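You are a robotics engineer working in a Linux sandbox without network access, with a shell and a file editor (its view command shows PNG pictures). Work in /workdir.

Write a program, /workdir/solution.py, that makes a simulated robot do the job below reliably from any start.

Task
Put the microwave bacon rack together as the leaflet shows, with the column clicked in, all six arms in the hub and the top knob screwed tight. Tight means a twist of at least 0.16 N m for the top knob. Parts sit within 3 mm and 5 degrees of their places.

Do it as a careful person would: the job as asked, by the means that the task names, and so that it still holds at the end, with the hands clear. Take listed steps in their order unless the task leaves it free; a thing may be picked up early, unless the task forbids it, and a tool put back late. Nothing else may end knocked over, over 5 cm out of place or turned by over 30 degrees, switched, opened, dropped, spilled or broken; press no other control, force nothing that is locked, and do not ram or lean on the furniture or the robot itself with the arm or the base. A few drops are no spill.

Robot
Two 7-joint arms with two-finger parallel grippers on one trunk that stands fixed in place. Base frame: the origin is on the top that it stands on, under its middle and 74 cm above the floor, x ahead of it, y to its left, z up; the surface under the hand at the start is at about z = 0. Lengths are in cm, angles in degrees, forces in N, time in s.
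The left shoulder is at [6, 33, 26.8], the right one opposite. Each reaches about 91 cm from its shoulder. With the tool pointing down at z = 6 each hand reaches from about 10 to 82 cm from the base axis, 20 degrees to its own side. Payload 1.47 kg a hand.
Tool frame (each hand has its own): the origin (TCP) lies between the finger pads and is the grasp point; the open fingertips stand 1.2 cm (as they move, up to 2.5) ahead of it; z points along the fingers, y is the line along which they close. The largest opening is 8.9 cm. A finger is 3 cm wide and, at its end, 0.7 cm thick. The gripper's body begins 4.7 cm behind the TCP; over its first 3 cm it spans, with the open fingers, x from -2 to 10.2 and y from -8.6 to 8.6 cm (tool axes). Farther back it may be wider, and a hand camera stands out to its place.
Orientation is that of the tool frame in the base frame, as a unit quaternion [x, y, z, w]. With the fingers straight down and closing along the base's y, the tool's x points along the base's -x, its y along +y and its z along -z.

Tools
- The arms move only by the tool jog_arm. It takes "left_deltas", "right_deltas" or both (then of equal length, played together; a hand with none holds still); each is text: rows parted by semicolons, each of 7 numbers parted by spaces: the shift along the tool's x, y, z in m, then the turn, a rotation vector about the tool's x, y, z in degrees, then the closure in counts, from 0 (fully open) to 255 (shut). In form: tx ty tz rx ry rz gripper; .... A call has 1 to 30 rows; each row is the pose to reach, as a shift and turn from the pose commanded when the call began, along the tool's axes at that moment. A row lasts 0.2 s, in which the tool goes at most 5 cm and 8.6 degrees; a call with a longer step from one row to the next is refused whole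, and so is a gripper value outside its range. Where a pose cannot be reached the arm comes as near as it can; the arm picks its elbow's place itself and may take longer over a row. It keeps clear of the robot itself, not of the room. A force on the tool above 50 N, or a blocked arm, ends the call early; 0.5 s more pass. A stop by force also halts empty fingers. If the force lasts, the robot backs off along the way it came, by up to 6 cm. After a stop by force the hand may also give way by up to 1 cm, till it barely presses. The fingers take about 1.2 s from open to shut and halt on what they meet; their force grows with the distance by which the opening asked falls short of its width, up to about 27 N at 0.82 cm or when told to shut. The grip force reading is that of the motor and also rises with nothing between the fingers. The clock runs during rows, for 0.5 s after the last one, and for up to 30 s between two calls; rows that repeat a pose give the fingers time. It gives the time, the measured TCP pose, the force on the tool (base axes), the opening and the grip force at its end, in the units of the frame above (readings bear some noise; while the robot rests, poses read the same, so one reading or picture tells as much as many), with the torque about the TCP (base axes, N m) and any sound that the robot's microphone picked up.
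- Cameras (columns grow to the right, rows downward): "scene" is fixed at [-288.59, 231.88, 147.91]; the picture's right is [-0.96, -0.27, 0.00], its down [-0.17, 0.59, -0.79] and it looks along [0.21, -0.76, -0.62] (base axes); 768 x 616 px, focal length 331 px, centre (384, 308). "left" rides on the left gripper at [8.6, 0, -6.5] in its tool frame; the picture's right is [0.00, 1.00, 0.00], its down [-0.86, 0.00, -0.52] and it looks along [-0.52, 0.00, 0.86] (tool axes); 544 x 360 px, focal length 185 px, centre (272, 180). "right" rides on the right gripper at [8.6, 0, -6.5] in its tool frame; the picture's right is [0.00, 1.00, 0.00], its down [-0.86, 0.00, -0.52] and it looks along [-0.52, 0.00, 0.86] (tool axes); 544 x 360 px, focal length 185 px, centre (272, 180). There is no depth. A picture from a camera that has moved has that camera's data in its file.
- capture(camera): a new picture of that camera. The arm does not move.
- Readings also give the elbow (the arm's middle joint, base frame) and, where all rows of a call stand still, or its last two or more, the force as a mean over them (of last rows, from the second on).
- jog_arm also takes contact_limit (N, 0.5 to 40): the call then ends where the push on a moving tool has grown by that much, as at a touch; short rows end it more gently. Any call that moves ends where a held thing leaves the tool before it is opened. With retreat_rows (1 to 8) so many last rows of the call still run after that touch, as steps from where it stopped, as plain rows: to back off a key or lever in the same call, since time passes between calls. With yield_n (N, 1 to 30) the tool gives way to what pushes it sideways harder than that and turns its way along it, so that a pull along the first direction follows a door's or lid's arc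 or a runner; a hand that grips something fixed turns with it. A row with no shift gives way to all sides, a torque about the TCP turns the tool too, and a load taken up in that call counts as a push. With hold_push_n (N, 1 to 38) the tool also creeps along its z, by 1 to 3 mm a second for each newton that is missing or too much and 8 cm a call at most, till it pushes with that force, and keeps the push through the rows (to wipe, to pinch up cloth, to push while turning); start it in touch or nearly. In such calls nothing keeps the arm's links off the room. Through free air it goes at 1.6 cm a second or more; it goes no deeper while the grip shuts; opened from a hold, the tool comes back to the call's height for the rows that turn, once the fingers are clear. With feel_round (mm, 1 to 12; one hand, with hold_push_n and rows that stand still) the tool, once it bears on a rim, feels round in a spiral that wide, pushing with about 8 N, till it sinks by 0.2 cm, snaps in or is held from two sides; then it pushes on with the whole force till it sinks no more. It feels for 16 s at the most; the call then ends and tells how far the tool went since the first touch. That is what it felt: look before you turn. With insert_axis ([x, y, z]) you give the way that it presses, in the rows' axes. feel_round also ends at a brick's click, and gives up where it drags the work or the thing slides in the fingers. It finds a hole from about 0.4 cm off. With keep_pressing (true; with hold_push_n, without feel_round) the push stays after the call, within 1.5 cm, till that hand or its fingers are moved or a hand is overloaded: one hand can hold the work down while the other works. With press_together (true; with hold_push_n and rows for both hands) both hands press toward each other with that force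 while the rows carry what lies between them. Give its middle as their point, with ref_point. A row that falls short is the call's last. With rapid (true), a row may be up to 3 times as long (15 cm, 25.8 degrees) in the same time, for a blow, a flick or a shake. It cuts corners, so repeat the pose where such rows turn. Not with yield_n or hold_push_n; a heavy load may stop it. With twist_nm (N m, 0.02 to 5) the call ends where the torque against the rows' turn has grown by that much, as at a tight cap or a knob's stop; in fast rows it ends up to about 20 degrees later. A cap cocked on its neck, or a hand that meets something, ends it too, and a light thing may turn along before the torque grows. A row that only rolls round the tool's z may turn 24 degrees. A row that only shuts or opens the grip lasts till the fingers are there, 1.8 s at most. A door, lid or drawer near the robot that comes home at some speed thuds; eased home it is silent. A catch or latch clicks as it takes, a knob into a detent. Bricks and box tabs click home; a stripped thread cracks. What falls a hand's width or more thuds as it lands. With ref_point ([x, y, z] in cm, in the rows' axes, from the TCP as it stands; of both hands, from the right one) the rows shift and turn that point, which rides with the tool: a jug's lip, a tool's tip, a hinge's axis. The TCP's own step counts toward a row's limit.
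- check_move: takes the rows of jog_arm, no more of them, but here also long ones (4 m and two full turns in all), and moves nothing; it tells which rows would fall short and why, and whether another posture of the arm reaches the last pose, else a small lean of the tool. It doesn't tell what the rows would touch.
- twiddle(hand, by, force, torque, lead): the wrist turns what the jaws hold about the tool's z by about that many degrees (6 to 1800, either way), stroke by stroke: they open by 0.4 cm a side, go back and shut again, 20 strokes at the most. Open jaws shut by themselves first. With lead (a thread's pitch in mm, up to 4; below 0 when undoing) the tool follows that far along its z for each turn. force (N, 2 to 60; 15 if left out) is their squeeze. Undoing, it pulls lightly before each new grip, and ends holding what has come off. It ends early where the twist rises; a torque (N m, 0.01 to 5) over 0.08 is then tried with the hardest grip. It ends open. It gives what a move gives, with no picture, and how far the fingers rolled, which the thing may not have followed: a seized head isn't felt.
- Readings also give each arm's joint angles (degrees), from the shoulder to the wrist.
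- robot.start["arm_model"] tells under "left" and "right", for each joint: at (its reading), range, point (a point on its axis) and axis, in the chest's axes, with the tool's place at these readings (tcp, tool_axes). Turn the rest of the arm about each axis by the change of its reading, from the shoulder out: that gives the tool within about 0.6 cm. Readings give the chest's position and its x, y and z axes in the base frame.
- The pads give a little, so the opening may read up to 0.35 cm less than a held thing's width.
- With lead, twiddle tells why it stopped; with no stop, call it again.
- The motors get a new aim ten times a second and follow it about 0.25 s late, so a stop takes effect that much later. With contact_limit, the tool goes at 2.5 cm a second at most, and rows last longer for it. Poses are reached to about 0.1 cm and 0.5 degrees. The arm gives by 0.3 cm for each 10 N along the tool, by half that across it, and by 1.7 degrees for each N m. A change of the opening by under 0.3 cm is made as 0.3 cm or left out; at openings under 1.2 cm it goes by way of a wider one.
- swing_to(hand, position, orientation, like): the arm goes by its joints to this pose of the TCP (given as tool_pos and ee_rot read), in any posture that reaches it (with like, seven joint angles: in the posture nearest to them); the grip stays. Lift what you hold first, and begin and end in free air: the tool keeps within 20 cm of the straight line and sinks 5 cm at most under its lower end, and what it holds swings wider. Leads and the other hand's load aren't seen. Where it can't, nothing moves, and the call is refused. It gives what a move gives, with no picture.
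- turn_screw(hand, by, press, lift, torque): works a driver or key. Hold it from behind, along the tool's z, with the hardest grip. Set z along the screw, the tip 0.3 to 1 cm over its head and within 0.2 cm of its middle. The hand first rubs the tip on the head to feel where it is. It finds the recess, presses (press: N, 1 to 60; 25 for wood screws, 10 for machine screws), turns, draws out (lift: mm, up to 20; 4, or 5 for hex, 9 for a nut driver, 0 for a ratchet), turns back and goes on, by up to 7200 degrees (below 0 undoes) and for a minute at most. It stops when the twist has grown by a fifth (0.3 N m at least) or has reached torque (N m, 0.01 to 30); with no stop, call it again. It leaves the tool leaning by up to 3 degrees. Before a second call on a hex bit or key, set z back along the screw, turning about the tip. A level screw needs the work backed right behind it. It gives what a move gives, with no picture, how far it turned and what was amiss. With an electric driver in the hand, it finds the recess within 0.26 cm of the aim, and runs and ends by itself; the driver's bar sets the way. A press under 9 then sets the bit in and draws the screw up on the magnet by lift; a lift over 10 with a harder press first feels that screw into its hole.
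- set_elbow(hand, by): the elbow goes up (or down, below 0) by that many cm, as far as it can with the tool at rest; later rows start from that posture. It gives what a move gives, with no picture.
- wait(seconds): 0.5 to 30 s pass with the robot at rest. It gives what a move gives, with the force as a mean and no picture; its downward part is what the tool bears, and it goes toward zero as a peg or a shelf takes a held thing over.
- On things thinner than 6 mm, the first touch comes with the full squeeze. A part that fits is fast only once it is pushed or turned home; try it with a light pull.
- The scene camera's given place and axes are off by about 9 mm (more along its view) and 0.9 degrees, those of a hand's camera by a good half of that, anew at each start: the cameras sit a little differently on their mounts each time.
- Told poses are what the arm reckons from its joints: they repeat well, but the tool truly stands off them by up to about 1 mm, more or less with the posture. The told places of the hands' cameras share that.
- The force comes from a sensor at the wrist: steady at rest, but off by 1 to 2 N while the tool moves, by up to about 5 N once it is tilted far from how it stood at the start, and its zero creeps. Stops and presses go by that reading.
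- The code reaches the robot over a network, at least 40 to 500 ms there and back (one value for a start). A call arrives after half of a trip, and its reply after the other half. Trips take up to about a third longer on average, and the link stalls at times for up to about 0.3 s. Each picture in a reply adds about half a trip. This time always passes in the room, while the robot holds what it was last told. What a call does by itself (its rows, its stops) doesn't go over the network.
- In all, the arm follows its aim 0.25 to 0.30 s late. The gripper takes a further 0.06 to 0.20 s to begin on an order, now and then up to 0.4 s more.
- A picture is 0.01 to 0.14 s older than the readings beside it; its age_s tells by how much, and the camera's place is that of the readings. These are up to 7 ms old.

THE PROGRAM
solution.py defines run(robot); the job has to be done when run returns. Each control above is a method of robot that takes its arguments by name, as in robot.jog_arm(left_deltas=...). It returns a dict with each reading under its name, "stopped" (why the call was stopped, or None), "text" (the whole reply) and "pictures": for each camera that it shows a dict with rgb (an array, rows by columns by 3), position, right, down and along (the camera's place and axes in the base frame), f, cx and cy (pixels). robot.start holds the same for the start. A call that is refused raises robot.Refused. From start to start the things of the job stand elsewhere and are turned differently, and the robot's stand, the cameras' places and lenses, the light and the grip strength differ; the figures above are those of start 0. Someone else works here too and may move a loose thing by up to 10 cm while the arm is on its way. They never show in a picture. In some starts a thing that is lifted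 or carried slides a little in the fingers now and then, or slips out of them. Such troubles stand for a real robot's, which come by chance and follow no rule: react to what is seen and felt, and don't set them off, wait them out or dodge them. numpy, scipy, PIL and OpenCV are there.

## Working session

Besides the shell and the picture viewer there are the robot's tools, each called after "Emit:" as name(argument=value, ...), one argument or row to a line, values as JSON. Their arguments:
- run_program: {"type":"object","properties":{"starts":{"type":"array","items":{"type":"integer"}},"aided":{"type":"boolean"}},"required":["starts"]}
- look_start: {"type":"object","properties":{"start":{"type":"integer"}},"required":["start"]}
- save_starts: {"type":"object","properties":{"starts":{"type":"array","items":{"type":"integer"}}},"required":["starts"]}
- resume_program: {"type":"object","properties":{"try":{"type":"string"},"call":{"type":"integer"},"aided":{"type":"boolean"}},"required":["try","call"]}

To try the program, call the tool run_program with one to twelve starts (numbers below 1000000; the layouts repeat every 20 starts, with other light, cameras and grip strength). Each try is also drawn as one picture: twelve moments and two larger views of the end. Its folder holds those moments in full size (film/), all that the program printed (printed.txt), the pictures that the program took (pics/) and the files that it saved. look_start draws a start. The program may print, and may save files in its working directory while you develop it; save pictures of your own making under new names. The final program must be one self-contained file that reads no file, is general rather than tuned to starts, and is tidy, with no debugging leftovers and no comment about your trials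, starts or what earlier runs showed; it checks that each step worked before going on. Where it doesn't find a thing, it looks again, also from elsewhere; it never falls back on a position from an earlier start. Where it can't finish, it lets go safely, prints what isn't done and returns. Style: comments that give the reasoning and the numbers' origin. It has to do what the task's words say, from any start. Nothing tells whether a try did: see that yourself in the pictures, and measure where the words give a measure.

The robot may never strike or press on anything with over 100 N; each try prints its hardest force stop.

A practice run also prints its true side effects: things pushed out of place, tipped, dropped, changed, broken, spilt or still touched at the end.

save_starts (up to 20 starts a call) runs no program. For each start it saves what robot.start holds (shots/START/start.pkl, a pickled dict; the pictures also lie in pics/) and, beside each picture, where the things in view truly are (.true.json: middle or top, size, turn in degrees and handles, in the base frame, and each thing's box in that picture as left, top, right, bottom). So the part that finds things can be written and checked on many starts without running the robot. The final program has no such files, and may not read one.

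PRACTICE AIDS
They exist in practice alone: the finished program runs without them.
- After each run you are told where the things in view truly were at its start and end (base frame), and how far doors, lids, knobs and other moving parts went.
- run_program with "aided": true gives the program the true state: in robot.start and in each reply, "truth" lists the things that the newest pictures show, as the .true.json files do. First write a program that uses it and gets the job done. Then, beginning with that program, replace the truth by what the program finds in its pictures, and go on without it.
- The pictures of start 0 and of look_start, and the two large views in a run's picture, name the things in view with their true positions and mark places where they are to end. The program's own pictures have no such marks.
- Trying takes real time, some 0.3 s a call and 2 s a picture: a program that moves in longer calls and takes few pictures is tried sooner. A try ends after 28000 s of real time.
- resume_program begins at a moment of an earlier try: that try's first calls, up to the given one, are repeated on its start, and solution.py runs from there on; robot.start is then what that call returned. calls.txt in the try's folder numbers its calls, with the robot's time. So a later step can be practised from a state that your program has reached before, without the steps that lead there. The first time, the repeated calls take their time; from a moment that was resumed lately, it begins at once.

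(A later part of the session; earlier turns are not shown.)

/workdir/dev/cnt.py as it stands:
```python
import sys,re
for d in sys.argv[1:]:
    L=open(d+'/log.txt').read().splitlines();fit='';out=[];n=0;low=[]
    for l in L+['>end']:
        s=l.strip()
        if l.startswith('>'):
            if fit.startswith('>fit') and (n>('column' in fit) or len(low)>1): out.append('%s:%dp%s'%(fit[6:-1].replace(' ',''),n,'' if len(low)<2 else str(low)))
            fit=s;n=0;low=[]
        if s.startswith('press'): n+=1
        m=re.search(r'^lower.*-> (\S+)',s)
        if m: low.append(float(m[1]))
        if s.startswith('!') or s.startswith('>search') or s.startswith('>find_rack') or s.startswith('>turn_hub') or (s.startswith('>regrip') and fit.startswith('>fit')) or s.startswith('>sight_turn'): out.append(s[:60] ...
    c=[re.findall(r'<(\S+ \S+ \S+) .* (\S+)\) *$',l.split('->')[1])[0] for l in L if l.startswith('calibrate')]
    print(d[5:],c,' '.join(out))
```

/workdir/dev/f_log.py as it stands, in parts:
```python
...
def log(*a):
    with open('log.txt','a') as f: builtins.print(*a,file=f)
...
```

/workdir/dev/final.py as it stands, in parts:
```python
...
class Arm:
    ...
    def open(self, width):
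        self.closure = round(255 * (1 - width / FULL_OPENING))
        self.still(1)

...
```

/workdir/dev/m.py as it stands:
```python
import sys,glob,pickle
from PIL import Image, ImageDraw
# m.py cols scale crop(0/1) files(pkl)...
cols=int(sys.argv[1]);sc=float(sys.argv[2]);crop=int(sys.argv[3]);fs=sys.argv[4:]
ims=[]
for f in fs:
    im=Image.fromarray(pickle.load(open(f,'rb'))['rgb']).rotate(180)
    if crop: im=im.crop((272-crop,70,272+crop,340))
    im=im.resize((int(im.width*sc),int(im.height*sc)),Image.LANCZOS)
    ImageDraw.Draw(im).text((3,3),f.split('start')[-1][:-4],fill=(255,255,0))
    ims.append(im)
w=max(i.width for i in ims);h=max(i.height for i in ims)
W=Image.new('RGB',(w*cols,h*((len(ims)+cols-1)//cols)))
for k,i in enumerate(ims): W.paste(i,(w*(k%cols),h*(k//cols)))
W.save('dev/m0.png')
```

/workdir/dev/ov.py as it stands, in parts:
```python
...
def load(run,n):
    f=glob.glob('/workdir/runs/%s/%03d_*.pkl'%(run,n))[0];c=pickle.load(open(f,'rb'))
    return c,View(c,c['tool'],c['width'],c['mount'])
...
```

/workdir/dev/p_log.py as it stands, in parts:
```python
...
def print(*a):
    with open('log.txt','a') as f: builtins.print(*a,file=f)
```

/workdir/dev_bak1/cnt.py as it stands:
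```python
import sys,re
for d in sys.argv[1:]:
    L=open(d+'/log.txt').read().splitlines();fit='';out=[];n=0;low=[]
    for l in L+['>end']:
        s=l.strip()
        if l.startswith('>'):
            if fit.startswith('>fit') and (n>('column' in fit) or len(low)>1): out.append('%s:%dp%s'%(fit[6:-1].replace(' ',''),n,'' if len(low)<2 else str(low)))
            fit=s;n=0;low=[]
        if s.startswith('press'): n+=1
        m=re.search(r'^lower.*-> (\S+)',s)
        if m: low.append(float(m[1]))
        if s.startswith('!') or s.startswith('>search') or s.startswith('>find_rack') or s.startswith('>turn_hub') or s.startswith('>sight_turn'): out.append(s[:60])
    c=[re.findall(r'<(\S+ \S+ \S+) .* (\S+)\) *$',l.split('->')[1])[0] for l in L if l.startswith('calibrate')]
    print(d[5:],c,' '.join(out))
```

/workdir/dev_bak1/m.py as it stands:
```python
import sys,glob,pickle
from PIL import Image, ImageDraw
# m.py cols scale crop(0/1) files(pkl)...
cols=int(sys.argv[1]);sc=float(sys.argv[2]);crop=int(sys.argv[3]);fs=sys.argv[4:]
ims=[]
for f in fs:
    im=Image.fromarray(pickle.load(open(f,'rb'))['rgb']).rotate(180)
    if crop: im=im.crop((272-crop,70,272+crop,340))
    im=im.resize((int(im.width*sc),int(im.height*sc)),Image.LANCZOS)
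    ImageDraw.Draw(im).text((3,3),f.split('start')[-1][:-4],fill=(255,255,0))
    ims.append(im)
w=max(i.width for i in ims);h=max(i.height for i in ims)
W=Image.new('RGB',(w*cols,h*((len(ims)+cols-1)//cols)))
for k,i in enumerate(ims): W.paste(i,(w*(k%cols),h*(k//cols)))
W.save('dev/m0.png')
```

Emit:
run_program(
  starts=[69,78,79,80,82,84,86,87,88,89,90,91],
  aided=true,
)

```text
start 69: the program ran to its end; ended at 739 s after 457 calls; force stops 0; side effects: none; picture: runs/032_start69/film.png
truly, at the start (base frame, cm): drip dish middle [28.2, 19.2, 1.5], turned 0.0 degrees; round grate middle [30.3, 51.9, 1.6], turned -91.0 degrees; rack hub middle [24.5, 38.0, 2.2], turned -91.0 degrees; rack arm middle [38.2, -20.9, 2.1], turned -94.0 degrees; rack arm middle [34.2, -20.7, 2.1], turned -94.0 degrees; rack arm middle [30.2, -20.4, 2.1], turned -94.0 degrees; rack arm middle [26.2, -20.2, 2.1], turned -94.0 degrees; splatter shield middle [29.1, -6.0, 2.5], turned -94.0 degrees; rack column middle [34.9, 37.1, 10.4], turned -91.0 degrees; bacon rack leaflet middle [55.3, 22.1, 13.3], turned -86.0 degrees; second bacon rack tray middle [28.8, -10.6, 1.0], turned -94.0 degrees; first bacon rack tray middle [26.6, 46.8, 1.3], turned -91.0 degrees
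truly, at the end (base frame, cm): drip dish middle [28.3, 19.2, 1.5], turned 0.0 degrees; round grate middle [28.3, 19.2, 2.0], turned -150.0 degrees; rack hub middle [28.3, 19.1, 15.8], turned -120.0 degrees; rack arm middle [23.4, 19.1, 16.0], turned -180.0 degrees; rack arm middle [33.3, 19.1, 16.0], turned 0.0 degrees; rack arm middle [25.9, 14.8, 16.0], turned -120.0 degrees; rack arm middle [25.8, 23.4, 16.0], turned 120.0 degrees; rack arm middle [30.8, 23.4, 16.0], turned 60.0 degrees; rack arm middle [30.8, 14.9, 16.0], turned -60.0 degrees; splatter shield middle [28.3, 19.2, 17.6], turned -67.0 degrees; rack column middle [28.3, 19.2, 10.8], turned -120.0 degrees; top knob middle [28.3, 19.2, 21.1], turned 165.0 degrees; bacon rack leaflet middle [55.3, 22.1, 13.3], turned -86.0 degrees; first bacon rack tray middle [26.6, 46.8, 1.3], turned -91.0 degrees; second bacon rack tray middle [28.8, -10.6, 1.0], turned -94.0 degrees
The rack is together and the knob is tight.
VERDICT gra 0.00/0.0/t0 col 0.00/0.0/t0 hub 0.10/0.0/t0 shi 0.00/0.0/t0 kno 0.00/0.0/t0 | 6 arms off 0.16 tilt 3 | hub yaw [0.0]

start 78: the program ran to its end; ended at 649 s after 454 calls; force stops 0; side effects: none; picture: runs/032_start78/film.png
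truly, at the start (base frame, cm): drip dish middle [30.6, 24.5, 1.5], turned -56.0 degrees; round grate middle [36.1, 58.7, 1.7], turned -90.0 degrees; rack hub middle [30.5, 44.7, 2.2], turned -90.0 degrees; rack arm middle [42.3, -20.0, 2.1], turned -99.0 degrees; rack arm middle [38.3, -19.4, 2.1], turned -99.0 degrees; rack arm middle [34.4, -18.7, 2.1], turned -99.0 degrees; rack arm middle [30.4, -18.1, 2.1], turned -99.0 degrees; rack arm middle [26.5, -17.5, 2.1], turned -99.0 degrees; splatter shield middle [34.7, -4.3, 2.5], turned -99.0 degrees; rack column middle [41.0, 44.0, 10.4], turned -90.0 degrees; bacon rack leaflet middle [58.8, 32.5, 13.3], turned -89.0 degrees; second bacon rack tray middle [33.9, -8.8, 1.0], turned -99.0 degrees
truly, at the end (base frame, cm): drip dish middle [30.7, 24.5, 1.5], turned -56.0 degrees; round grate middle [30.8, 24.5, 2.0], turned -147.0 degrees; rack hub middle [30.7, 24.5, 15.8], turned -116.0 degrees; rack arm middle [28.5, 20.1, 16.0], turned -116.0 degrees; rack arm middle [25.8, 24.1, 16.0], turned -176.0 degrees; rack arm middle [32.8, 29.0, 16.0], turned 64.0 degrees; rack arm middle [35.6, 24.9, 16.0], turned 4.0 degrees; rack arm middle [27.9, 28.6, 16.0], turned 124.0 degrees; rack arm middle [33.5, 20.5, 16.0], turned -56.0 degrees; splatter shield middle [30.7, 24.6, 17.6], turned -66.0 degrees; rack column middle [30.7, 24.5, 10.8], turned -116.0 degrees; top knob middle [30.7, 24.5, 21.1], turned -180.0 degrees; bacon rack leaflet middle [58.8, 32.5, 13.3], turned -89.0 degrees; first bacon rack tray middle [32.4, 53.5, 1.3], turned -90.0 degrees
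The rack is together and the knob is tight.
VERDICT gra 0.10/0.0/t0 col 0.00/0.0/t0 hub 0.00/0.0/t0 shi 0.10/0.0/t0 kno 0.00/0.0/t0 | 6 arms off 0.11 tilt 3 | hub yaw [0.0]

start 79: the program ran to its end; ended at 905 s after 541 calls; force stops 0; side effects: none; picture: runs/032_start79/film.png
truly, at the start (base frame, cm): drip dish middle [22.4, 18.1, 1.5], turned 79.0 degrees; round grate middle [31.8, 52.4, 1.6], turned -94.0 degrees; rack hub middle [25.3, 38.8, 2.2], turned -94.0 degrees; rack arm middle [36.5, -19.7, 2.1], turned -91.0 degrees; rack arm middle [32.5, -19.7, 2.1], turned -91.0 degrees; rack arm middle [28.5, -19.6, 2.1], turned -91.0 degrees; rack arm middle [24.5, -19.6, 2.1], turned -91.0 degrees; rack arm middle [20.5, -19.5, 2.1], turned -91.0 degrees; splatter shield middle [26.6, -5.3, 2.5], turned -91.0 degrees; rack column middle [35.7, 37.3, 10.4], turned -94.0 degrees; bacon rack leaflet middle [54.7, 19.2, 13.3], turned -91.0 degrees; second bacon rack tray middle [26.6, -9.9, 1.0], turned -91.0 degrees
truly, at the end (base frame, cm): drip dish middle [22.5, 18.0, 1.5], turned 79.0 degrees; round grate middle [22.4, 18.0, 2.0], turned 169.0 degrees; rack hub middle [22.5, 18.0, 15.8], turned -161.0 degrees; rack arm middle [27.1, 19.6, 16.0], turned 19.0 degrees; rack arm middle [18.7, 21.2, 16.0], turned 139.0 degrees; rack arm middle [26.2, 14.7, 16.0], turned -41.0 degrees; rack arm middle [21.5, 13.1, 16.0], turned -101.0 degrees; rack arm middle [17.8, 16.3, 16.0], turned -161.0 degrees; rack arm middle [23.4, 22.8, 16.0], turned 79.0 degrees; splatter shield middle [22.4, 18.0, 17.6], turned -71.0 degrees; top knob middle [22.5, 18.0, 21.1], turned 144.0 degrees; bacon rack leaflet middle [54.7, 19.2,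 13.3], turned -91.0 degrees; second bacon rack tray middle [26.6, -9.9, 1.0], turned -91.0 degrees; first bacon rack tray middle [27.9, 47.4, 1.3], turned -94.0 degrees
The rack is together and the knob is tight.
VERDICT gra 0.10/0.0/t0 col 0.00/0.0/t0 hub 0.00/0.0/t0 shi 0.10/0.0/t0 kno 0.00/0.0/t0 | 6 arms off 0.12 tilt 3 | hub yaw [0.0]

start 80: the program ran to its end; ended at 703 s after 477 calls; force stops 0; side effects: none; picture: runs/032_start80/film.png
truly, at the start (base frame, cm): drip dish middle [32.9, 23.4, 1.5], turned 82.0 degrees; round grate middle [35.0, 57.1, 1.6], turned -88.0 degrees; rack hub middle [29.8, 42.9, 2.2], turned -88.0 degrees; rack arm middle [44.2, -19.0, 2.1], turned -89.0 degrees; rack arm middle [40.2, -19.1, 2.1], turned -89.0 degrees; rack arm middle [36.2, -19.1, 2.1], turned -89.0 degrees; rack arm middle [32.2, -19.1, 2.1], turned -89.0 degrees; rack arm middle [28.2, -19.2, 2.1], turned -89.0 degrees; splatter shield middle [34.1, -4.8, 2.5], turned -89.0 degrees; rack column middle [40.3, 42.5, 10.4], turned -88.0 degrees; bacon rack leaflet middle [58.5, 29.1, 13.3], turned -84.0 degrees; second bacon rack tray middle [34.1, -9.4, 1.0], turned -89.0 degrees; first bacon rack tray middle [31.5, 51.7, 1.3], turned -88.0 degrees
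truly, at the end (base frame, cm): drip dish middle [33.0, 23.4, 1.5], turned 82.0 degrees; round grate middle [33.0, 23.4, 2.0], turned -158.0 degrees; rack hub middle [33.0, 23.4, 15.8], turned -157.0 degrees; rack arm middle [32.4, 18.5, 16.0], turned -97.0 degrees; rack arm middle [36.9, 20.4, 16.0], turned -37.0 degrees; rack arm middle [29.1, 26.4, 16.0], turned 143.0 degrees; rack arm middle [33.6, 28.3, 16.0], turned 83.0 degrees; rack arm middle [37.6, 25.3, 16.0], turned 23.0 degrees; rack arm middle [28.5, 21.5, 16.0], turned -157.0 degrees; splatter shield middle [33.0, 23.4, 17.6], turned -56.0 degrees; rack column middle [33.0, 23.4, 10.8], turned -97.0 degrees; top knob middle [33.0, 23.4, 21.1], turned -178.0 degrees; bacon rack leaflet middle [58.5, 29.1, 13.3], turned -84.0 degrees; first bacon rack tray middle [31.5, 51.7, 1.3], turned -88.0 degrees; second bacon rack tray middle [34.1, -9.4, 1.0], turned -89.0 degrees
The rack is together and the knob is tight.
VERDICT gra 0.00/0.0/t0 col 0.00/0.0/t0 hub 0.00/0.0/t0 shi 0.00/0.0/t0 kno 0.00/0.0/t0 | 6 arms off 0.09 tilt 3 | hub yaw [1.0]

start 82: the program ran to its end; ended at 790 s after 488 calls; force stops 0; side effects: none; picture: runs/032_start82/film.png
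truly, at the start (base frame, cm): drip dish middle [36.5, 19.9, 1.5], turned 0.0 degrees; round grate middle [36.1, 53.7, 1.7], turned -90.0 degrees; rack hub middle [30.5, 39.7, 2.2], turned -90.0 degrees; rack arm middle [42.9, -18.8, 2.1], turned -94.0 degrees; rack arm middle [38.9, -18.5, 2.1], turned -94.0 degrees; rack arm middle [34.9, -18.2, 2.1], turned -94.0 degrees; rack arm middle [31.0, -18.0, 2.1], turned -94.0 degrees; rack arm middle [27.0, -17.7, 2.1], turned -94.0 degrees; rack arm middle [23.0, -17.5, 2.1], turned -94.0 degrees; splatter shield middle [33.9, -3.8, 2.5], turned -94.0 degrees; rack column middle [41.0, 39.0, 10.4], turned -90.0 degrees; top knob middle [23.3, 46.5, 1.8], turned -90.0 degrees; second bacon rack tray middle [33.6, -8.4, 1.0], turned -94.0 degrees; bacon rack leaflet middle [60.9, 20.7, 13.3], turned -89.0 degrees
truly, at the end (base frame, cm): drip dish middle [36.6, 19.9, 1.5], turned 0.0 degrees; round grate middle [36.6, 19.9, 2.0], turned -151.0 degrees; rack hub middle [36.6, 19.8, 15.8], turned -122.0 degrees; rack arm middle [34.0, 15.6, 16.0], turned -122.0 degrees; rack arm middle [41.5, 19.7, 16.0], turned -2.0 degrees; rack arm middle [31.7, 19.9, 16.0], turned 178.0 degrees; rack arm middle [39.2, 24.0, 16.0], turned 58.0 degrees; rack arm middle [39.0, 15.5, 16.0], turned -61.0 degrees; rack arm middle [34.3, 24.2, 16.0], turned 119.0 degrees; splatter shield middle [36.6, 19.8, 17.6], turned -63.0 degrees; rack column middle [36.6, 19.9, 10.8], turned -121.0 degrees; top knob middle [36.6, 19.9, 21.1], turned -176.0 degrees; bacon rack leaflet middle [60.9, 20.7, 13.3], turned -89.0 degrees; first bacon rack tray middle [32.5, 48.5, 1.3], turned -90.0 degrees; second bacon rack tray middle [33.6, -8.4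, 1.0], turned -94.0 degrees
The rack is together and the knob is tight.
VERDICT gra 0.00/0.0/t0 col 0.00/0.0/t0 hub 0.10/0.0/t0 shi 0.10/0.0/t0 kno 0.00/0.0/t0 | 6 arms off 0.21 tilt 3 | hub yaw [-2.0]

start 84: the program ran to its end; ended at 782 s after 471 calls; force stops 0; side effects: none; picture: runs/032_start84/film.png
truly, at the start (base frame, cm): drip dish middle [26.5, 24.6, 1.5], turned 104.0 degrees; round grate middle [36.1, 58.7, 1.7], turned -90.0 degrees; rack hub middle [30.5, 44.7, 2.2], turned -90.0 degrees; rack arm middle [43.1, -16.9, 2.1], turned -85.0 degrees; rack arm middle [39.1, -17.2, 2.1], turned -85.0 degrees; rack arm middle [35.1, -17.5, 2.1], turned -85.0 degrees; rack arm middle [31.1, -17.8, 2.1], turned -85.0 degrees; rack arm middle [27.1, -18.1, 2.1], turned -85.0 degrees; rack arm middle [23.1, -18.4, 2.1], turned -85.0 degrees; splatter shield middle [32.0, -3.4, 2.5], turned -85.0 degrees; rack column middle [41.0, 44.0, 10.4], turned -90.0 degrees; top knob middle [23.3, 51.5, 1.8], turned -90.0 degrees; second bacon rack tray middle [32.3, -8.0, 1.0], turned -85.0 degrees; bacon rack leaflet middle [61.0, 36.5, 13.3], turned -92.0 degrees
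truly, at the end (base frame, cm): drip dish middle [26.6, 24.5, 1.5], turned 103.0 degrees; round grate middle [26.6, 24.4, 2.0], turned -166.0 degrees; rack hub middle [26.6, 24.5, 15.8], turned -136.0 degrees; rack arm middle [30.2, 27.9, 16.0], turned 44.0 degrees; rack arm middle [23.1, 21.1, 16.0], turned -136.0 degrees; rack arm middle [31.4, 23.1, 16.0], turned -16.0 degrees; rack arm middle [27.8, 19.7, 16.0], turned -76.0 degrees; rack arm middle [21.9, 25.9, 16.0], turned 164.0 degrees; rack arm middle [25.5, 29.3, 16.0], turned 104.0 degrees; splatter shield middle [26.6, 24.5, 17.6], turned -54.0 degrees; rack column middle [26.6, 24.5, 10.8], turned -136.0 degrees; top knob middle [26.6, 24.5, 21.1], turned 173.0 degrees; bacon rack leaflet middle [61.0, 36.5, 13.3], turned -92.0 degrees; first bacon rack tray middle [32.4, 53.5, 1.3], turned -90.0 degrees; second bacon rack tray middle [32.3, -8.0, 1.0], turned -85.0 degrees
The rack is together and the knob is tight.
VERDICT gra 0.10/0.0/t0 col 0.00/0.0/t0 hub 0.00/0.0/t0 shi 0.00/0.0/t0 kno 0.00/0.0/t0 | 6 arms off 0.12 tilt 3 | hub yaw [1.0]

start 86: the program ran to its end; ended at 758 s after 483 calls; force stops 0; side effects: none; picture: runs/032_start86/film.png
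truly, at the start (base frame, cm): drip dish middle [36.6, 22.9, 1.5], turned 170.0 degrees; round grate middle [36.6, 55.3, 1.6], turned -91.0 degrees; rack hub middle [30.8, 41.4, 2.1], turned -91.0 degrees; rack arm middle [40.6, -16.1, 2.1], turned -82.0 degrees; rack arm middle [36.7, -16.7, 2.1], turned -82.0 degrees; rack arm middle [32.7, -17.2, 2.1], turned -82.0 degrees; rack arm middle [28.7, -17.8, 2.1], turned -82.0 degrees; rack arm middle [24.8, -18.4, 2.1], turned -82.0 degrees; rack arm middle [20.8, -19.0, 2.1], turned -82.0 degrees; splatter shield middle [28.6, -3.4, 2.5], turned -82.0 degrees; rack column middle [41.3, 40.5, 10.4], turned -91.0 degrees; top knob middle [23.7, 48.3, 1.8], turned -91.0 degrees; second bacon rack tray middle [29.3, -7.9, 1.0], turned -82.0 degrees; bacon rack leaflet middle [60.9, 30.4, 13.3], turned -91.0 degrees
truly, at the end (base frame, cm): drip dish middle [36.7, 22.8, 1.5], turned 170.0 degrees; round grate middle [36.7, 22.9, 2.0], turned -161.0 degrees; rack hub middle [36.7, 22.8, 15.8], turned -131.0 degrees; rack arm middle [33.4, 19.1, 16.0], turned -131.0 degrees; rack arm middle [41.5, 21.9, 16.0], turned -11.0 degrees; rack arm middle [38.3, 18.2, 16.0], turned -71.0 degrees; rack arm middle [39.9, 26.6, 16.0], turned 49.0 degrees; rack arm middle [31.8, 23.7, 16.0], turned 169.0 degrees; rack arm middle [35.0, 27.5, 16.0], turned 109.0 degrees; splatter shield middle [36.7, 22.8, 17.6], turned -43.0 degrees; rack column middle [36.7, 22.8, 10.8], turned -130.0 degrees; top knob middle [36.7, 22.8, 21.1], turned -175.0 degrees; bacon rack leaflet middle [60.9, 30.4, 13.3], turned -91.0 degrees; first bacon rack tray middle [32.9, 50.1, 1.3], turned -91.0 degrees; second bacon rack tray middle [29.3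, -7.9, 1.0], turned -82.0 degrees
The rack is together and the knob is tight.
VERDICT gra 0.10/0.0/t0 col 0.00/0.0/t0 hub 0.00/0.0/t0 shi 0.00/0.0/t0 kno 0.00/0.0/t0 | 6 arms off 0.16 tilt 3 | hub yaw [-1.0]

start 87: the program ran to its end; ended at 745 s after 481 calls; force stops 0; side effects: none; picture: runs/032_start87/film.png
truly, at the start (base frame, cm): drip dish middle [36.2, 22.7, 1.5], turned -176.0 degrees; round grate middle [34.6, 56.1, 1.6], turned -83.0 degrees; rack hub middle [30.7, 41.6, 2.1], turned -83.0 degrees; rack arm middle [40.2, -18.0, 2.1], turned -103.0 degrees; rack arm middle [36.3, -17.2, 2.1], turned -103.0 degrees; rack arm middle [32.4, -16.3, 2.1], turned -103.0 degrees; rack arm middle [28.5, -15.4, 2.1], turned -103.0 degrees; rack arm middle [24.6, -14.5, 2.1], turned -103.0 degrees; splatter shield middle [33.7, -1.9, 2.5], turned -103.0 degrees; rack column middle [41.2, 42.1, 10.4], turned -83.0 degrees; top knob middle [22.7, 47.4, 1.8], turned -83.0 degrees; bacon rack leaflet middle [59.9, 24.9, 13.3], turned -90.0 degrees; second bacon rack tray middle [32.6, -6.4, 1.0], turned -103.0 degrees; first bacon rack tray middle [31.6, 50.5, 1.3], turned -83.0 degrees
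truly, at the end (base frame, cm): drip dish middle [36.3, 22.7, 1.5], turned -176.0 degrees; round grate middle [36.3, 22.8, 2.0], turned -147.0 degrees; rack hub middle [36.3, 22.7, 15.8], turned -116.0 degrees; rack arm middle [39.1, 18.7, 16.0], turned -56.0 degrees; rack arm middle [31.4, 22.4, 16.0], turned -176.0 degrees; rack arm middle [41.2, 23.1, 16.0], turned 4.0 degrees; rack arm middle [38.5, 27.2, 16.0], turned 64.0 degrees; rack arm middle [33.5, 26.8, 16.0], turned 124.0 degrees; rack arm middle [34.1, 18.3, 16.0], turned -116.0 degrees; splatter shield middle [36.3, 22.8, 17.6], turned -70.0 degrees; rack column middle [36.3, 22.7, 10.8], turned -116.0 degrees; top knob middle [36.3, 22.7, 21.1], turned -170.0 degrees; bacon rack leaflet middle [59.9, 24.9, 13.3], turned -90.0 degrees; first bacon rack tray middle [31.6, 50.5, 1.3], turned -83.0 degrees; second bacon rack tray middle [32.6, -6.4, 1.0], turned -103.0 degrees
The rack is together and the knob is tight.
VERDICT gra 0.10/0.0/t0 col 0.00/0.0/t0 hub 0.00/0.0/t0 shi 0.10/0.0/t0 kno 0.00/0.0/t0 | 6 arms off 0.11 tilt 3 | hub yaw [0.0]

start 88: the program ran to its end; ended at 739 s after 493 calls; force stops 0; side effects: none; picture: runs/032_start88/film.png
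truly, at the start (base frame, cm): drip dish middle [30.0, 22.7, 1.5], turned -90.0 degrees; round grate middle [31.1, 53.7, 1.7], turned -90.0 degrees; rack hub middle [25.5, 39.7, 2.2], turned -90.0 degrees; rack arm middle [38.7, -20.4, 2.1], turned -83.0 degrees; rack arm middle [34.7, -20.9, 2.1], turned -83.0 degrees; rack arm middle [30.7, -21.4, 2.1], turned -83.0 degrees; rack arm middle [26.8, -22.0, 2.1], turned -83.0 degrees; rack arm middle [22.8, -22.5, 2.1], turned -83.0 degrees; splatter shield middle [26.9, -7.5, 2.5], turned -83.0 degrees; rack column middle [36.0, 39.0, 10.4], turned -90.0 degrees; bacon rack leaflet middle [56.0, 23.1, 13.3], turned -92.0 degrees; second bacon rack tray middle [27.5, -12.1, 1.0], turned -83.0 degrees
truly, at the end (base frame, cm): drip dish middle [30.1, 22.7, 1.5], turned -90.0 degrees; round grate middle [30.1, 22.6, 2.0], turned -151.0 degrees; rack hub middle [30.1, 22.7, 15.8], turned -151.0 degrees; rack arm middle [34.4, 20.2, 16.0], turned -31.0 degrees; rack arm middle [30.2, 27.7, 16.0], turned 89.0 degrees; rack arm middle [34.4, 25.2, 16.0], turned 29.0 degrees; rack arm middle [25.9, 25.2, 16.0], turned 149.0 degrees; rack arm middle [25.9, 20.3, 16.0], turned -151.0 degrees; rack arm middle [30.1, 17.8, 16.0], turned -91.0 degrees; splatter shield middle [30.2, 22.8, 17.6], turned -44.0 degrees; rack column middle [30.1, 22.7, 10.8], turned -91.0 degrees; top knob middle [30.1, 22.7, 21.1], turned 159.0 degrees; bacon rack leaflet middle [56.0, 23.1, 13.3], turned -92.0 degrees; first bacon rack tray middle [27.5, 48.5, 1.3], turned -90.0 degrees
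The rack is together and the knob is tight.
VERDICT gra 0.10/0.0/t0 col 0.00/0.0/t0 hub 0.00/0.0/t0 shi 0.14/0.0/t0 kno 0.00/0.0/t0 | 6 arms off 0.14 tilt 3 | hub yaw [-1.0]

start 89: the program ran to its end; ended at 736 s after 506 calls; force stops 0; side effects: none; picture: runs/032_start89/film.png
truly, at the start (base frame, cm): drip dish middle [28.2, 19.2, 1.5], turned 0.0 degrees; round grate middle [30.3, 51.9, 1.6], turned -91.0 degrees; rack hub middle [24.5, 38.0, 2.2], turned -91.0 degrees; rack arm middle [38.2, -20.9, 2.1], turned -94.0 degrees; rack arm middle [34.2, -20.7, 2.1], turned -94.0 degrees; rack arm middle [30.2, -20.4, 2.1], turned -94.0 degrees; rack arm middle [26.2, -20.2, 2.1], turned -94.0 degrees; rack arm middle [22.2, -19.9, 2.1], turned -94.0 degrees; splatter shield middle [29.1, -6.0, 2.5], turned -94.0 degrees; rack column middle [34.9, 37.1, 10.4], turned -91.0 degrees; bacon rack leaflet middle [55.3, 22.1, 13.3], turned -86.0 degrees; second bacon rack tray middle [28.8, -10.6, 1.0], turned -94.0 degrees
truly, at the end (base frame, cm): drip dish middle [28.2, 19.1, 1.5], turned 0.0 degrees; round grate middle [28.3, 19.0, 2.0], turned -180.0 degrees; rack hub middle [28.3, 19.1, 15.8], turned -121.0 degrees; rack arm middle [33.2, 19.0, 16.0], turned -1.0 degrees; rack arm middle [23.4, 19.1, 16.0], turned 179.0 degrees; rack arm middle [25.8, 14.8, 16.0], turned -121.0 degrees; rack arm middle [30.7, 14.8, 16.0], turned -61.0 degrees; rack arm middle [30.8, 23.3, 16.0], turned 59.0 degrees; rack arm middle [25.9, 23.4, 16.0], turned 119.0 degrees; splatter shield middle [28.3, 19.1, 17.6], turned -67.0 degrees; rack column middle [28.2, 19.1, 10.8], turned -120.0 degrees; top knob middle [28.2, 19.1, 21.1],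 turned 153.0 degrees; bacon rack leaflet middle [55.3, 22.1, 13.3], turned -86.0 degrees; first bacon rack tray middle [26.6, 46.8, 1.3], turned -91.0 degrees; second bacon rack tray middle [28.8, -10.6, 1.0], turned -94.0 degrees
The rack is together and the knob is tight.
VERDICT gra 0.14/0.0/t0 col 0.00/0.0/t0 hub 0.10/0.0/t0 shi 0.10/0.0/t0 kno 0.00/0.0/t0 | 6 arms off 0.16 tilt 3 | hub yaw [-1.0]

start 90: the program ran to its end; ended at 729 s after 474 calls; force stops 0; side effects: none; picture: runs/032_start90/film.png
truly, at the start (base frame, cm): drip dish middle [23.6, 21.2, 1.5], turned -8.0 degrees; round grate middle [31.1, 53.7, 1.7], turned -90.0 degrees; rack hub middle [25.5, 39.7, 2.2], turned -90.0 degrees; rack arm middle [36.5, -20.5, 2.1], turned -96.0 degrees; rack arm middle [32.5, -20.0, 2.1], turned -96.0 degrees; rack arm middle [28.6, -19.6, 2.1], turned -96.0 degrees; rack arm middle [24.6, -19.2, 2.1], turned -96.0 degrees; splatter shield middle [28.1, -5.2, 2.5], turned -96.0 degrees; rack column middle [36.0, 39.0, 10.4], turned -90.0 degrees; bacon rack leaflet middle [54.6, 20.8, 13.3], turned -91.0 degrees; second bacon rack tray middle [27.6, -9.8, 1.0], turned -96.0 degrees; first bacon rack tray middle [27.5, 48.5, 1.3], turned -90.0 degrees
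truly, at the end (base frame, cm): drip dish middle [23.6, 21.2, 1.5], turned -8.0 degrees; round grate middle [23.8, 21.1, 2.0], turned -158.0 degrees; rack hub middle [23.7, 21.2, 15.8], turned -128.0 degrees; rack arm middle [18.8, 21.8, 16.0], turned 172.0 degrees; rack arm middle [28.6, 20.5, 16.0], turned -8.0 degrees; rack arm middle [25.6, 16.6, 16.0], turned -68.0 degrees; rack arm middle [26.7, 25.1, 16.0], turned 52.0 degrees; rack arm middle [20.7, 17.2, 16.0], turned -128.0 degrees; rack arm middle [21.8, 25.7, 16.0], turned 112.0 degrees; splatter shield middle [23.6, 21.2, 17.6], turned -70.0 degrees; rack column middle [23.6, 21.2, 10.8], turned -128.0 degrees; top knob middle [23.6, 21.2, 21.1], turned 159.0 degrees; bacon rack leaflet middle [54.6, 20.8, 13.3], turned -91.0 degrees; first bacon rack tray middle [27.5, 48.5, 1.3], turned -90.0 degrees; second bacon rack tray middle [27.6, -9.8, 1.0], turned -96.0 degrees
The rack is together and the knob is tight.
VERDICT gra 0.22/0.0/t0 col 0.00/0.0/t0 hub 0.10/0.0/t0 shi 0.00/0.0/t0 kno 0.00/0.0/t0 | 6 arms off 0.18 tilt 3 | hub yaw [0.0]

start 91: the program ran to its end; ended at 751 s after 467 calls; force stops 0; side effects: none; picture: runs/032_start91/film.png
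truly, at the start (base frame, cm): drip dish middle [23.6, 18.5, 1.5], turned -104.0 degrees; round grate middle [31.3, 53.3, 1.6], turned -90.0 degrees; rack hub middle [25.6, 39.3, 2.2], turned -90.0 degrees; rack arm middle [37.0, -23.9, 2.1], turned -92.0 degrees; rack arm middle [33.0, -23.8, 2.1], turned -92.0 degrees; rack arm middle [29.0, -23.7, 2.1], turned -92.0 degrees; rack arm middle [25.0, -23.5, 2.1], turned -92.0 degrees; splatter shield middle [27.5, -9.3, 2.5], turned -92.0 degrees; rack column middle [36.1, 38.5, 10.4], turned -90.0 degrees; bacon rack leaflet middle [54.6, 23.7, 13.3], turned -89.0 degrees; second bacon rack tray middle [27.4, -13.9, 1.0], turned -92.0 degrees
truly, at the end (base frame, cm): drip dish middle [23.7, 18.4, 1.5], turned -104.0 degrees; round grate middle [23.7, 18.4, 2.0], turned -164.0 degrees; rack hub middle [23.7, 18.4, 15.8], turned -164.0 degrees; rack arm middle [20.2, 21.8, 16.0], turned 136.0 degrees; rack arm middle [27.3, 15.0, 16.0], turned -44.0 degrees; rack arm middle [28.5, 19.7, 16.0], turned 16.0 degrees; rack arm middle [24.9, 23.2, 16.0], turned 76.0 degrees; rack arm middle [19.0, 17.0, 16.0], turned -164.0 degrees; rack arm middle [22.5, 13.6, 16.0], turned -104.0 degrees; splatter shield middle [23.7, 18.5, 17.6], turned -70.0 degrees; top knob middle [23.7, 18.4, 21.1], turned 157.0 degrees; bacon rack leaflet middle [54.6, 23.7, 13.3], turned -89.0 degrees; first bacon rack tray middle [27.6, 48.1, 1.3], turned -90.0 degrees; second bacon rack tray middle [27.4, -13.9, 1.0], turned -92.0 degrees
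The rack is together and the knob is tight.
VERDICT gra 0.00/0.0/t0 col 0.00/0.0/t0 hub 0.00/0.0/t0 shi 0.10/0.0/t0 kno 0.00/0.0/t0 | 6 arms off 0.10 tilt 3 | hub yaw [0.0]
```

```bash
cd /workdir; grep -l "left the fingers" runs/0{18,19,2?,3?}_*/log.txt | while read f; do d=$(dirname $f); if grep -q "FAULT\|f_fault\|def fault" $d/solution.py; then t=fault; else t=; fi; echo $d $t $(grep -m3 -o "the [a-z]* has left" $f | uniq | tr '\n' ' '); done; python dev/cnt.py runs/032_start*; cat dev/f_fault.py; grep -n -v "^ *measure\|in_hand" runs/031_start73/log.txt | cut -c1-200 | sed -n '/fit (column/,+25p'
```

```text
runs/026_start42 the hub has left
runs/027_start57 the hub has left
runs/027_start59 the shield has left
runs/028_start56 the hub has left
runs/028_start68 the hub has left
runs/029_start2 fault the hub has left
runs/031_start71 the grate has left
runs/031_start73 the column has left
runs/032_start79 the grate has left
runs/032_start89 the grate has left
032_start69 [('0.02 -0.46 -0.85', '0.64')] arm0:1p arm4:1p
032_start78 [('0.10 -0.35 -0.38', '0.86')] 
032_start79 [('0.16 0.18 -0.40', '0.82')] !line_up Lost('the grate has left the fingers') >search (grate ()) !take Lost('the fingers did not close on the hub') >search (hub (<25.30 38.82 0.45 y26.1 t0.0>)) hub:1p !posture [112.   1. -35. 107.   1.  72. 134.] [129.   1. -52 >turn_hub (<18.68 21.17 14.26 y139.8 t3.0>)
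032_start80 [('0.16 0.11 -0.86', '0.82')] arm4:1p
032_start82 [('0.07 -0.20 -1.10', '0.87')] arm0:4p arm1:3p[1.71, 0.21] arm4:1p
032_start84 [('0.14 0.21 0.47', '0.87')] !take Lost('the hub is no longer at [30.5 44.7]') >search (hub (<30.52 44.69 0.45 y-29.8 t0.0>))
032_start86 [('-0.32 0.01 -0.33', '0.87')] !posture [103.   2. -33. 106.   1.  73. 138.] [121.   3. -51
032_start87 [('-0.57 -0.33 0.02', '0.93')] arm3:1p arm1:4p[1.62, 0.15]
032_start88 [('0.15 0.32 0.51', '0.83')] hub:1p arm1:4p[1.66, 1.61, 0.04]
032_start89 [('0.18 0.07 1.09', '0.83')] !line_up Lost('the grate has left the fingers') >search (grate ()) hub:2p
032_start90 [('-0.36 -0.35 0.30', '0.72')] >turn_hub (<18.74 21.80 14.26 y172.9 t3.0>)
032_start91 [('-0.40 -0.06 -0.69', '0.88')] hub:1p arm0:1p arm4:1p

KEYS= {0: [43.08, 16.93, 25.8], 1: [44.55, 12.67, 29.05], 2: [43.63, 15.48, 28.94], 3: [41.48, 20.72, 32.32], 4: [42.33, 18.54, 26.19], 5: [39.55, 24.06, 32.3], 6: [36.63, 13.89, 34.18], 7: [46.76, 27.56, 28.82], 8: [42.32, 18.78, 26.51], 9: [42.73, 17.76, 26.46], 10: [37.13, 12.43, 34.19], 11: [38.46, 7.18, 33.34], 12: [35.96, 15.53, 33.45], 13: [37.16, 12.39, 33.0], 14: [43.91, 14.63, 25.13], 15: [45.9, 5.97, 25.86], 16: [37.41, 27.19, 31.27], 17: [46.15, 3.22, 25.67], 18: [34.19, 19.08, 33.63], 19: [36.35, 14.53, 31.85]}

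def lay(job): return min(KEYS,key=lambda n:np.linalg.norm(np.subtract(KEYS[n],job.robot.start['left_tool_pos'])))
RNG=np.random.default_rng(1);DONE=set()
def once(key):
    if key in DONE: return False
    DONE.add(key);log('FAULT',key);return True
def before(name,fn):
    old=getattr(Job,name)
    def w(self,*a,**k):
        fn(self,*a);return old(self,*a,**k)
    setattr(Job,name,w)
def shake(job,*a):
    P={1:(8,10),2:(2,8),3:(0.5,12)}.get(lay(job))
    if P:
        t=RNG.uniform(0,6.28);y=RNG.choice([-1,1])*P[1];log('FAULT rack was',fm(job.rack))
        job.rack=shifted(job.rack,P[0]*np.array([np.cos(t),np.sin(t),0]))@upright(y)
for n in('fit','centre_hub','tighten'): before(n,shake)
def aside(job,part,*a):
    if lay(job)==19 and part in(HUB,KNOB) and once(part.name):
        job.take(part,job.waiting[part][0]);g=hand_down([38,22,job.arm.tool[2,3]-TRAY],170)
        job.travel(at_height(g,HIGH));job.go(shifted(g,UP*2));job.lower(g);job.release()
before('fit',aside)
def slip(job):
    job.arm.open(job.held.width+0.8);job.arm.still(3);job.arm.shut();job.check_grip()
def early(job,part,pocket):
    if part in {6:(ARM,),7:(KNOB,),9:(GRATE,)}.get(lay(job),()) and once(part.name):
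        job.go(shifted(job.arm.tool,UP*8));slip(job)
before('line_up',early)
def late(job,goal):
    if job.held in {10:(GRATE,HUB),11:(SHIELD,KNOB),13:(ARM,),14:(COLUMN,)}.get(lay(job),()) and once(job.held.name): slip(job)
before('lower',late)

46:>fit (column)
47:  pic 17
49:  pic 18
51:  square_up ()  -> None <40.23 37.61 16.26 y176.7 t0.3> F[ 0.1 -0.2 -0.2] T0.00 w1.39 
52:  pic 19
54: take (column <40.35 37.61 0.45 y-29.1 t0.0>)  -> None <40.23 37.61 16.26 y176.7 t0.3> F[ 0.1 -0.2 -0.2] T0.00 w1.39 
55:   TEXT stopped in row 4 (left hand): the held thing left the tool; the commanded pose is now the measured one
56: !line_up Lost('the column has left the fingers')
57:  pic 20
59: inspect (column 0)  -> (None None) twist 0.0
60:  pic 21
62: inspect (column 0)  -> (None None) twist 0.0
63:  pic 22
65: inspect (column 0)  -> (None None) twist 0.0
66: >search (column ())
67:  pic 23
68:  pic 24
69:  pic 25
70:  find (() column 1)  -> () 
71:  pic 26
72:  pic 27
73:  pic 28
74:  pic 29
75:  pic 30
76:  find (() column 1)  -> () 
77:  pic 31grep: runs/018_*/log.txt: No such file or directory
grep: runs/019_*/log.txt: No such file or directory
```

```bash
cd /workdir; cat > dev/s26.py <<'E'
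import glob,re
for f in sorted(glob.glob('/workdir/runs/02[6-8]_*/log.txt')+glob.glob('/workdir/runs/03[1-9]_*/log.txt')):
    L=open(f).read().split('>fit (')
    for blk in L:
        if not blk.startswith('arm'): continue
        lo=re.findall(r'lower \(<(\S+) (\S+) \S+ y(\S+) t(\S+)>\)  -> (\S+) <(\S+) (\S+)',blk)
        ih=re.findall(r'in_hand \(arm <(\S+) \S+ (\S+) .*?-> <(\S+) \S+ (\S+) y\S+ t(\S+)>',blk)
        if not lo: continue
        import math
        gx,gy,h,t,left=map(float,lo[0][:5]);ex,ey=map(float,lo[-1][5:7])
        c,s=math.cos(math.radians(h)),math.sin(math.radians(h))
        al,be=(ex-gx)*c+(ey-gy)*s,-(ex-gx)*s+(ey-gy)*c
        if left>0.8 or float(ih[1][4])>2.5: print(f.split('/')[-2],blk[:5],'left',[x[4] for x in lo],'along %.2f beside %.2f'%(al,be),'grip',ih[1],'presses',blk.count('press ('))
E
python dev/s26.py
```

```text
026_start43 arm 0 left ['1.27', '1.27', '-0.35'] along 0.20 beside 0.04 grip ('-1.45', '4.38', '-1.50', '4.30', '1.4') presses 3
026_start43 arm 4 left ['1.09', '-0.46'] along 0.22 beside -0.28 grip ('-1.40', '4.37', '-1.51', '4.45', '2.5') presses 10
026_start43 arm 5 left ['1.24', '1.25', '-0.29'] along 0.23 beside -0.11 grip ('-1.38', '4.45', '-1.48', '4.44', '2.1') presses 5
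027_start43 arm 5 left ['1.42', '1.39', '1.37', '1.41', '1.38', '1.36', '1.37', '1.46', '1.42', '0.02'] along 36.61 beside -17.75 grip ('-1.42', '4.44', '-1.42', '4.34', '0.5') presses 20
027_start52 arm 3 left ['-0.04'] along 0.05 beside 0.06 grip ('-1.38', '4.42', '-1.17', '4.72', '4.2') presses 0
027_start52 arm 2 left ['-0.03'] along -0.01 beside 0.02 grip ('-1.47', '4.44', '-1.27', '4.73', '4.1') presses 0
027_start52 arm 5 left ['1.56', '0.02'] along -0.04 beside 0.02 grip ('-1.37', '4.37', '-1.37', '4.37', '0.2') presses 1
027_start56 arm 4 left ['1.46', '-0.08'] along 0.06 beside 0.10 grip ('-1.54', '4.43', '-1.55', '4.47', '0.2') presses 2
027_start57 arm 2 left ['-0.01'] along -0.04 beside -0.01 grip ('-1.43', '4.32', '-1.29', '4.57', '2.8') presses 0
027_start58 arm 1 left ['1.59', '0.09'] along -0.13 beside -0.02 grip ('-1.42', '4.34', '-1.39', '4.30', '0.8') presses 2
027_start59 arm 4 left ['-0.04'] along 0.07 beside 0.06 grip ('-1.39', '4.22', '-1.25', '4.47', '2.8') presses 0
027_start60 arm 4 left ['1.71', '1.70', '0.15'] along -0.08 beside 0.09 grip ('-1.21', '4.18', '-1.17', '4.18', '1.2') presses 4
028_start56 arm 0 left ['-0.04'] along 0.09 beside -0.04 grip ('-1.48', '4.39', '-1.12', '4.91', '7.3') presses 0
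028_start56 arm 2 left ['0.00'] along -0.05 beside -0.02 grip ('-1.34', '4.38', '-1.17', '4.60', '3.6') presses 0
028_start59 arm 3 left ['-0.05'] along 0.02 beside 0.04 grip ('-1.37', '4.27', '-1.20', '4.60', '3.2') presses 0
028_start59 arm 2 left ['-0.04'] along -0.03 beside 0.02 grip ('-1.38', '4.35', '-1.24', '4.58', '3.0') presses 0
028_start59 arm 5 left ['-0.00'] along 0.08 beside 0.10 grip ('-1.38', '4.36', '-1.20', '4.65', '3.8') presses 0
028_start62 arm 1 left ['0.00'] along -0.02 beside -0.03 grip ('-1.47', '4.37', '-1.31', '4.59', '3.3') presses 0
028_start64 arm 2 left ['0.08'] along -0.13 beside -0.03 grip ('-1.32', '4.32', '-1.16', '4.52', '3.3') presses 2
028_start66 arm 3 left ['0.01'] along -0.02 beside 0.06 grip ('-1.46', '4.40', '-1.32', '4.61', '2.9') presses 1
028_start66 arm 4 left ['0.01'] along 0.00 beside 0.11 grip ('-1.44', '4.43', '-1.32', '4.61', '2.7') presses 0
028_start66 arm 5 left ['0.03'] along 0.03 beside -0.01 grip ('-1.35', '4.35', '-1.22', '4.55', '3.1') presses 0
028_start68 arm 0 left ['0.06'] along -0.02 beside -0.05 grip ('-1.36', '4.38', '-1.16', '4.64', '4.1') presses 0
028_start68 arm 5 left ['0.09'] along -0.06 beside 0.03 grip ('-1.36', '4.40', '-1.18', '4.58', '4.0') presses 1
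031_start70 arm 4 left ['-0.05'] along 0.00 beside 0.01 grip ('-1.36', '4.33', '-1.19', '4.57', '3.7') presses 0
031_start71 arm 1 left ['0.08'] along -0.05 beside -0.04 grip ('-1.34', '4.32', '-1.16', '4.56', '3.6') presses 0
031_start71 arm 5 left ['0.06'] along 0.01 beside 0.04 grip ('-1.38', '4.35', '-1.13', '4.70', '4.7') presses 0
031_start72 arm 5 left ['0.13'] along -0.10 beside 0.01 grip ('-1.30', '4.30', '-1.10', '4.54', '4.1') presses 0
031_start77 arm 0 left ['0.10'] along -0.07 beside -0.03 grip ('-1.36', '4.32', '-0.96', '4.78', '7.5') presses 0
031_start77 arm 3 left ['0.05'] along 0.00 beside 0.01 grip ('-1.35', '4.41', '-1.18', '4.57', '3.7') presses 0
031_start77 arm 4 left ['1.62', '1.62', '0.06'] along -0.19 beside 0.06 grip ('-1.42', '4.30', '-1.22', '4.52', '4.2') presses 3
031_start83 arm 0 left ['-0.03'] along 0.04 beside -0.01 grip ('-1.40', '4.51', '-1.18', '4.85', '4.5') presses 0
031_start83 arm 3 left ['0.01'] along -0.04 beside -0.04 grip ('-1.47', '4.40', '-1.31', '4.62', '3.4') presses 0
031_start83 arm 2 left ['0.09'] along -0.06 beside -0.02 grip ('-1.39', '4.29', '-1.13', '4.59', '5.7') presses 0
032_start69 arm 0 left ['0.07'] along -0.05 beside -0.06 grip ('-1.32', '4.32', '-1.17', '4.56', '3.2') presses 1
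032_start69 arm 4 left ['0.03'] along -0.05 beside 0.09 grip ('-1.39', '4.37', '-1.24', '4.59', '3.3') presses 1
032_start69 arm 2 left ['0.04'] along -0.09 beside -0.01 grip ('-1.37', '4.35', '-1.15', '4.61', '4.4') presses 0
032_start82 arm 1 left ['1.71', '0.21'] along -0.10 beside 0.02 grip ('-1.21', '4.22', '-1.19', '4.21', '0.2') presses 3
032_start84 arm 3 left ['-0.07'] along -0.02 beside -0.05 grip ('-1.47', '4.37', '-1.28', '4.64', '4.1') presses 0
032_start84 arm 1 left ['-0.07'] along 0.05 beside -0.02 grip ('-1.44', '4.36', '-1.29', '4.59', '3.5') presses 0
032_start84 arm 2 left ['-0.00'] along -0.08 beside -0.07 grip ('-1.35', '4.37', '-1.12', '4.66', '4.8') presses 0
032_start87 arm 1 left ['1.62', '0.15'] along -0.06 beside 0.09 grip ('-1.27', '4.28', '-1.26', '4.29', '0.2') presses 4
032_start88 arm 1 left ['1.66', '1.61', '0.04'] along -0.10 beside 0.04 grip ('-1.37', '4.26', '-1.31', '4.23', '1.1') presses 4
032_start89 arm 3 left ['0.07'] along -0.03 beside 0.03 grip ('-1.27', '4.31', '-1.08', '4.57', '4.3') presses 0
```

```bash
cd /workdir; ls runs/029_start2 | grep -c pkl; grep -n -A12 "hub has left" runs/029_start2/log.txt | cut -c1-160 | head -30; python - <<'E'
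import pickle,glob
for r,ns in (('031_start73',(20,23,24)),):
    for n in ns:
        c=pickle.load(open(glob.glob('/workdir/runs/%s/%03d_*.pkl'%(r,n))[0],'rb'))
        print([t for t in c['truth'] if 'column' in t['name']])
E
tail -5 runs/031_start73/calls.txt; grep -n "left the tool" runs/031_start73/calls.txt runs/029_start2/calls.txt | cut -c1-200
```

```text
156
108: !line_up Lost('the hub has left the fingers')
109-  pic 37
110-  measure <37.66 19.68 0.00 y-7.8 t0.0> moved 0.94 0.0 fit 0.38
111- inspect (hub 0)  -> (None None) twist 0.0
112-  pic 38
113-  measure <36.58 19.95 0.00 y-7.8 t0.0> moved 1.12 0.0 fit 0.95
114-  measure <36.92 19.00 0.00 y-7.8 t0.0> moved 1.00 0.0 fit 0.35
115-  >find_rack_again ()
116-   >search (dish)
117-    pic 39
118-    pic 40
119-    pic 41
120-    find (() dish 1)  -> (<36.50 19.86 0.00 y-6.0 t0.0>) 
[{'name': 'rack column', 'centre': [38.7, 28.2, 4.1], 'size': [2.2, 2.2, 19.9], 'yaw': 166.0, 'tilt': 90, 'foot_top_z': [2.5, 5.6]}]
[{'name': 'rack column', 'centre': [38.7, 28.2, 4.1], 'size': [2.2, 2.2, 19.9], 'yaw': 166.0, 'tilt': 90, 'foot_top_z': [2.5, 5.6]}]
[{'name': 'rack column', 'centre': [38.7, 28.2, 4.1], 'size': [2.2, 2.2, 19.9], 'yaw': 166.0, 'tilt': 90, 'foot_top_z': [2.5, 5.6]}]
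131 184.8 s jog_arm
132 184.9 s capture
133 188.2 s swing_to
134 189.2 s jog_arm
135 189.3 s capture
```

```bash
cd /workdir; python dev/m.py 3 1 0 runs/031_start73/02[03456]_*.pkl runs/031_start73/027_*.pkl runs/029_start2/0{39,40,41}_*.pkl; python - <<'E'
import pickle,glob
c=pickle.load(open(glob.glob('/workdir/runs/029_start2/039_*.pkl')[0],'rb'))
print([t for t in c['truth'] if 'hub' in t['name'] or 'leaf' in t['name']])
E
```

```text
[{'name': 'rack hub', 'centre': [47.7, 21.5, 2.2], 'size': [5.5, 5.6, 3.5], 'yaw': -39.0, 'tilt': 135, 'foot_top_z': [-1.5, 5.9]}, {'name': 'bacon rack leaflet', 'centre': [60.9, 20.7, 13.3], 'size': [42.0, 19.3, 26.5], 'yaw': -89.0, 'tilt': 0, 'foot_top_z': [0.0, 26.5]}]
```

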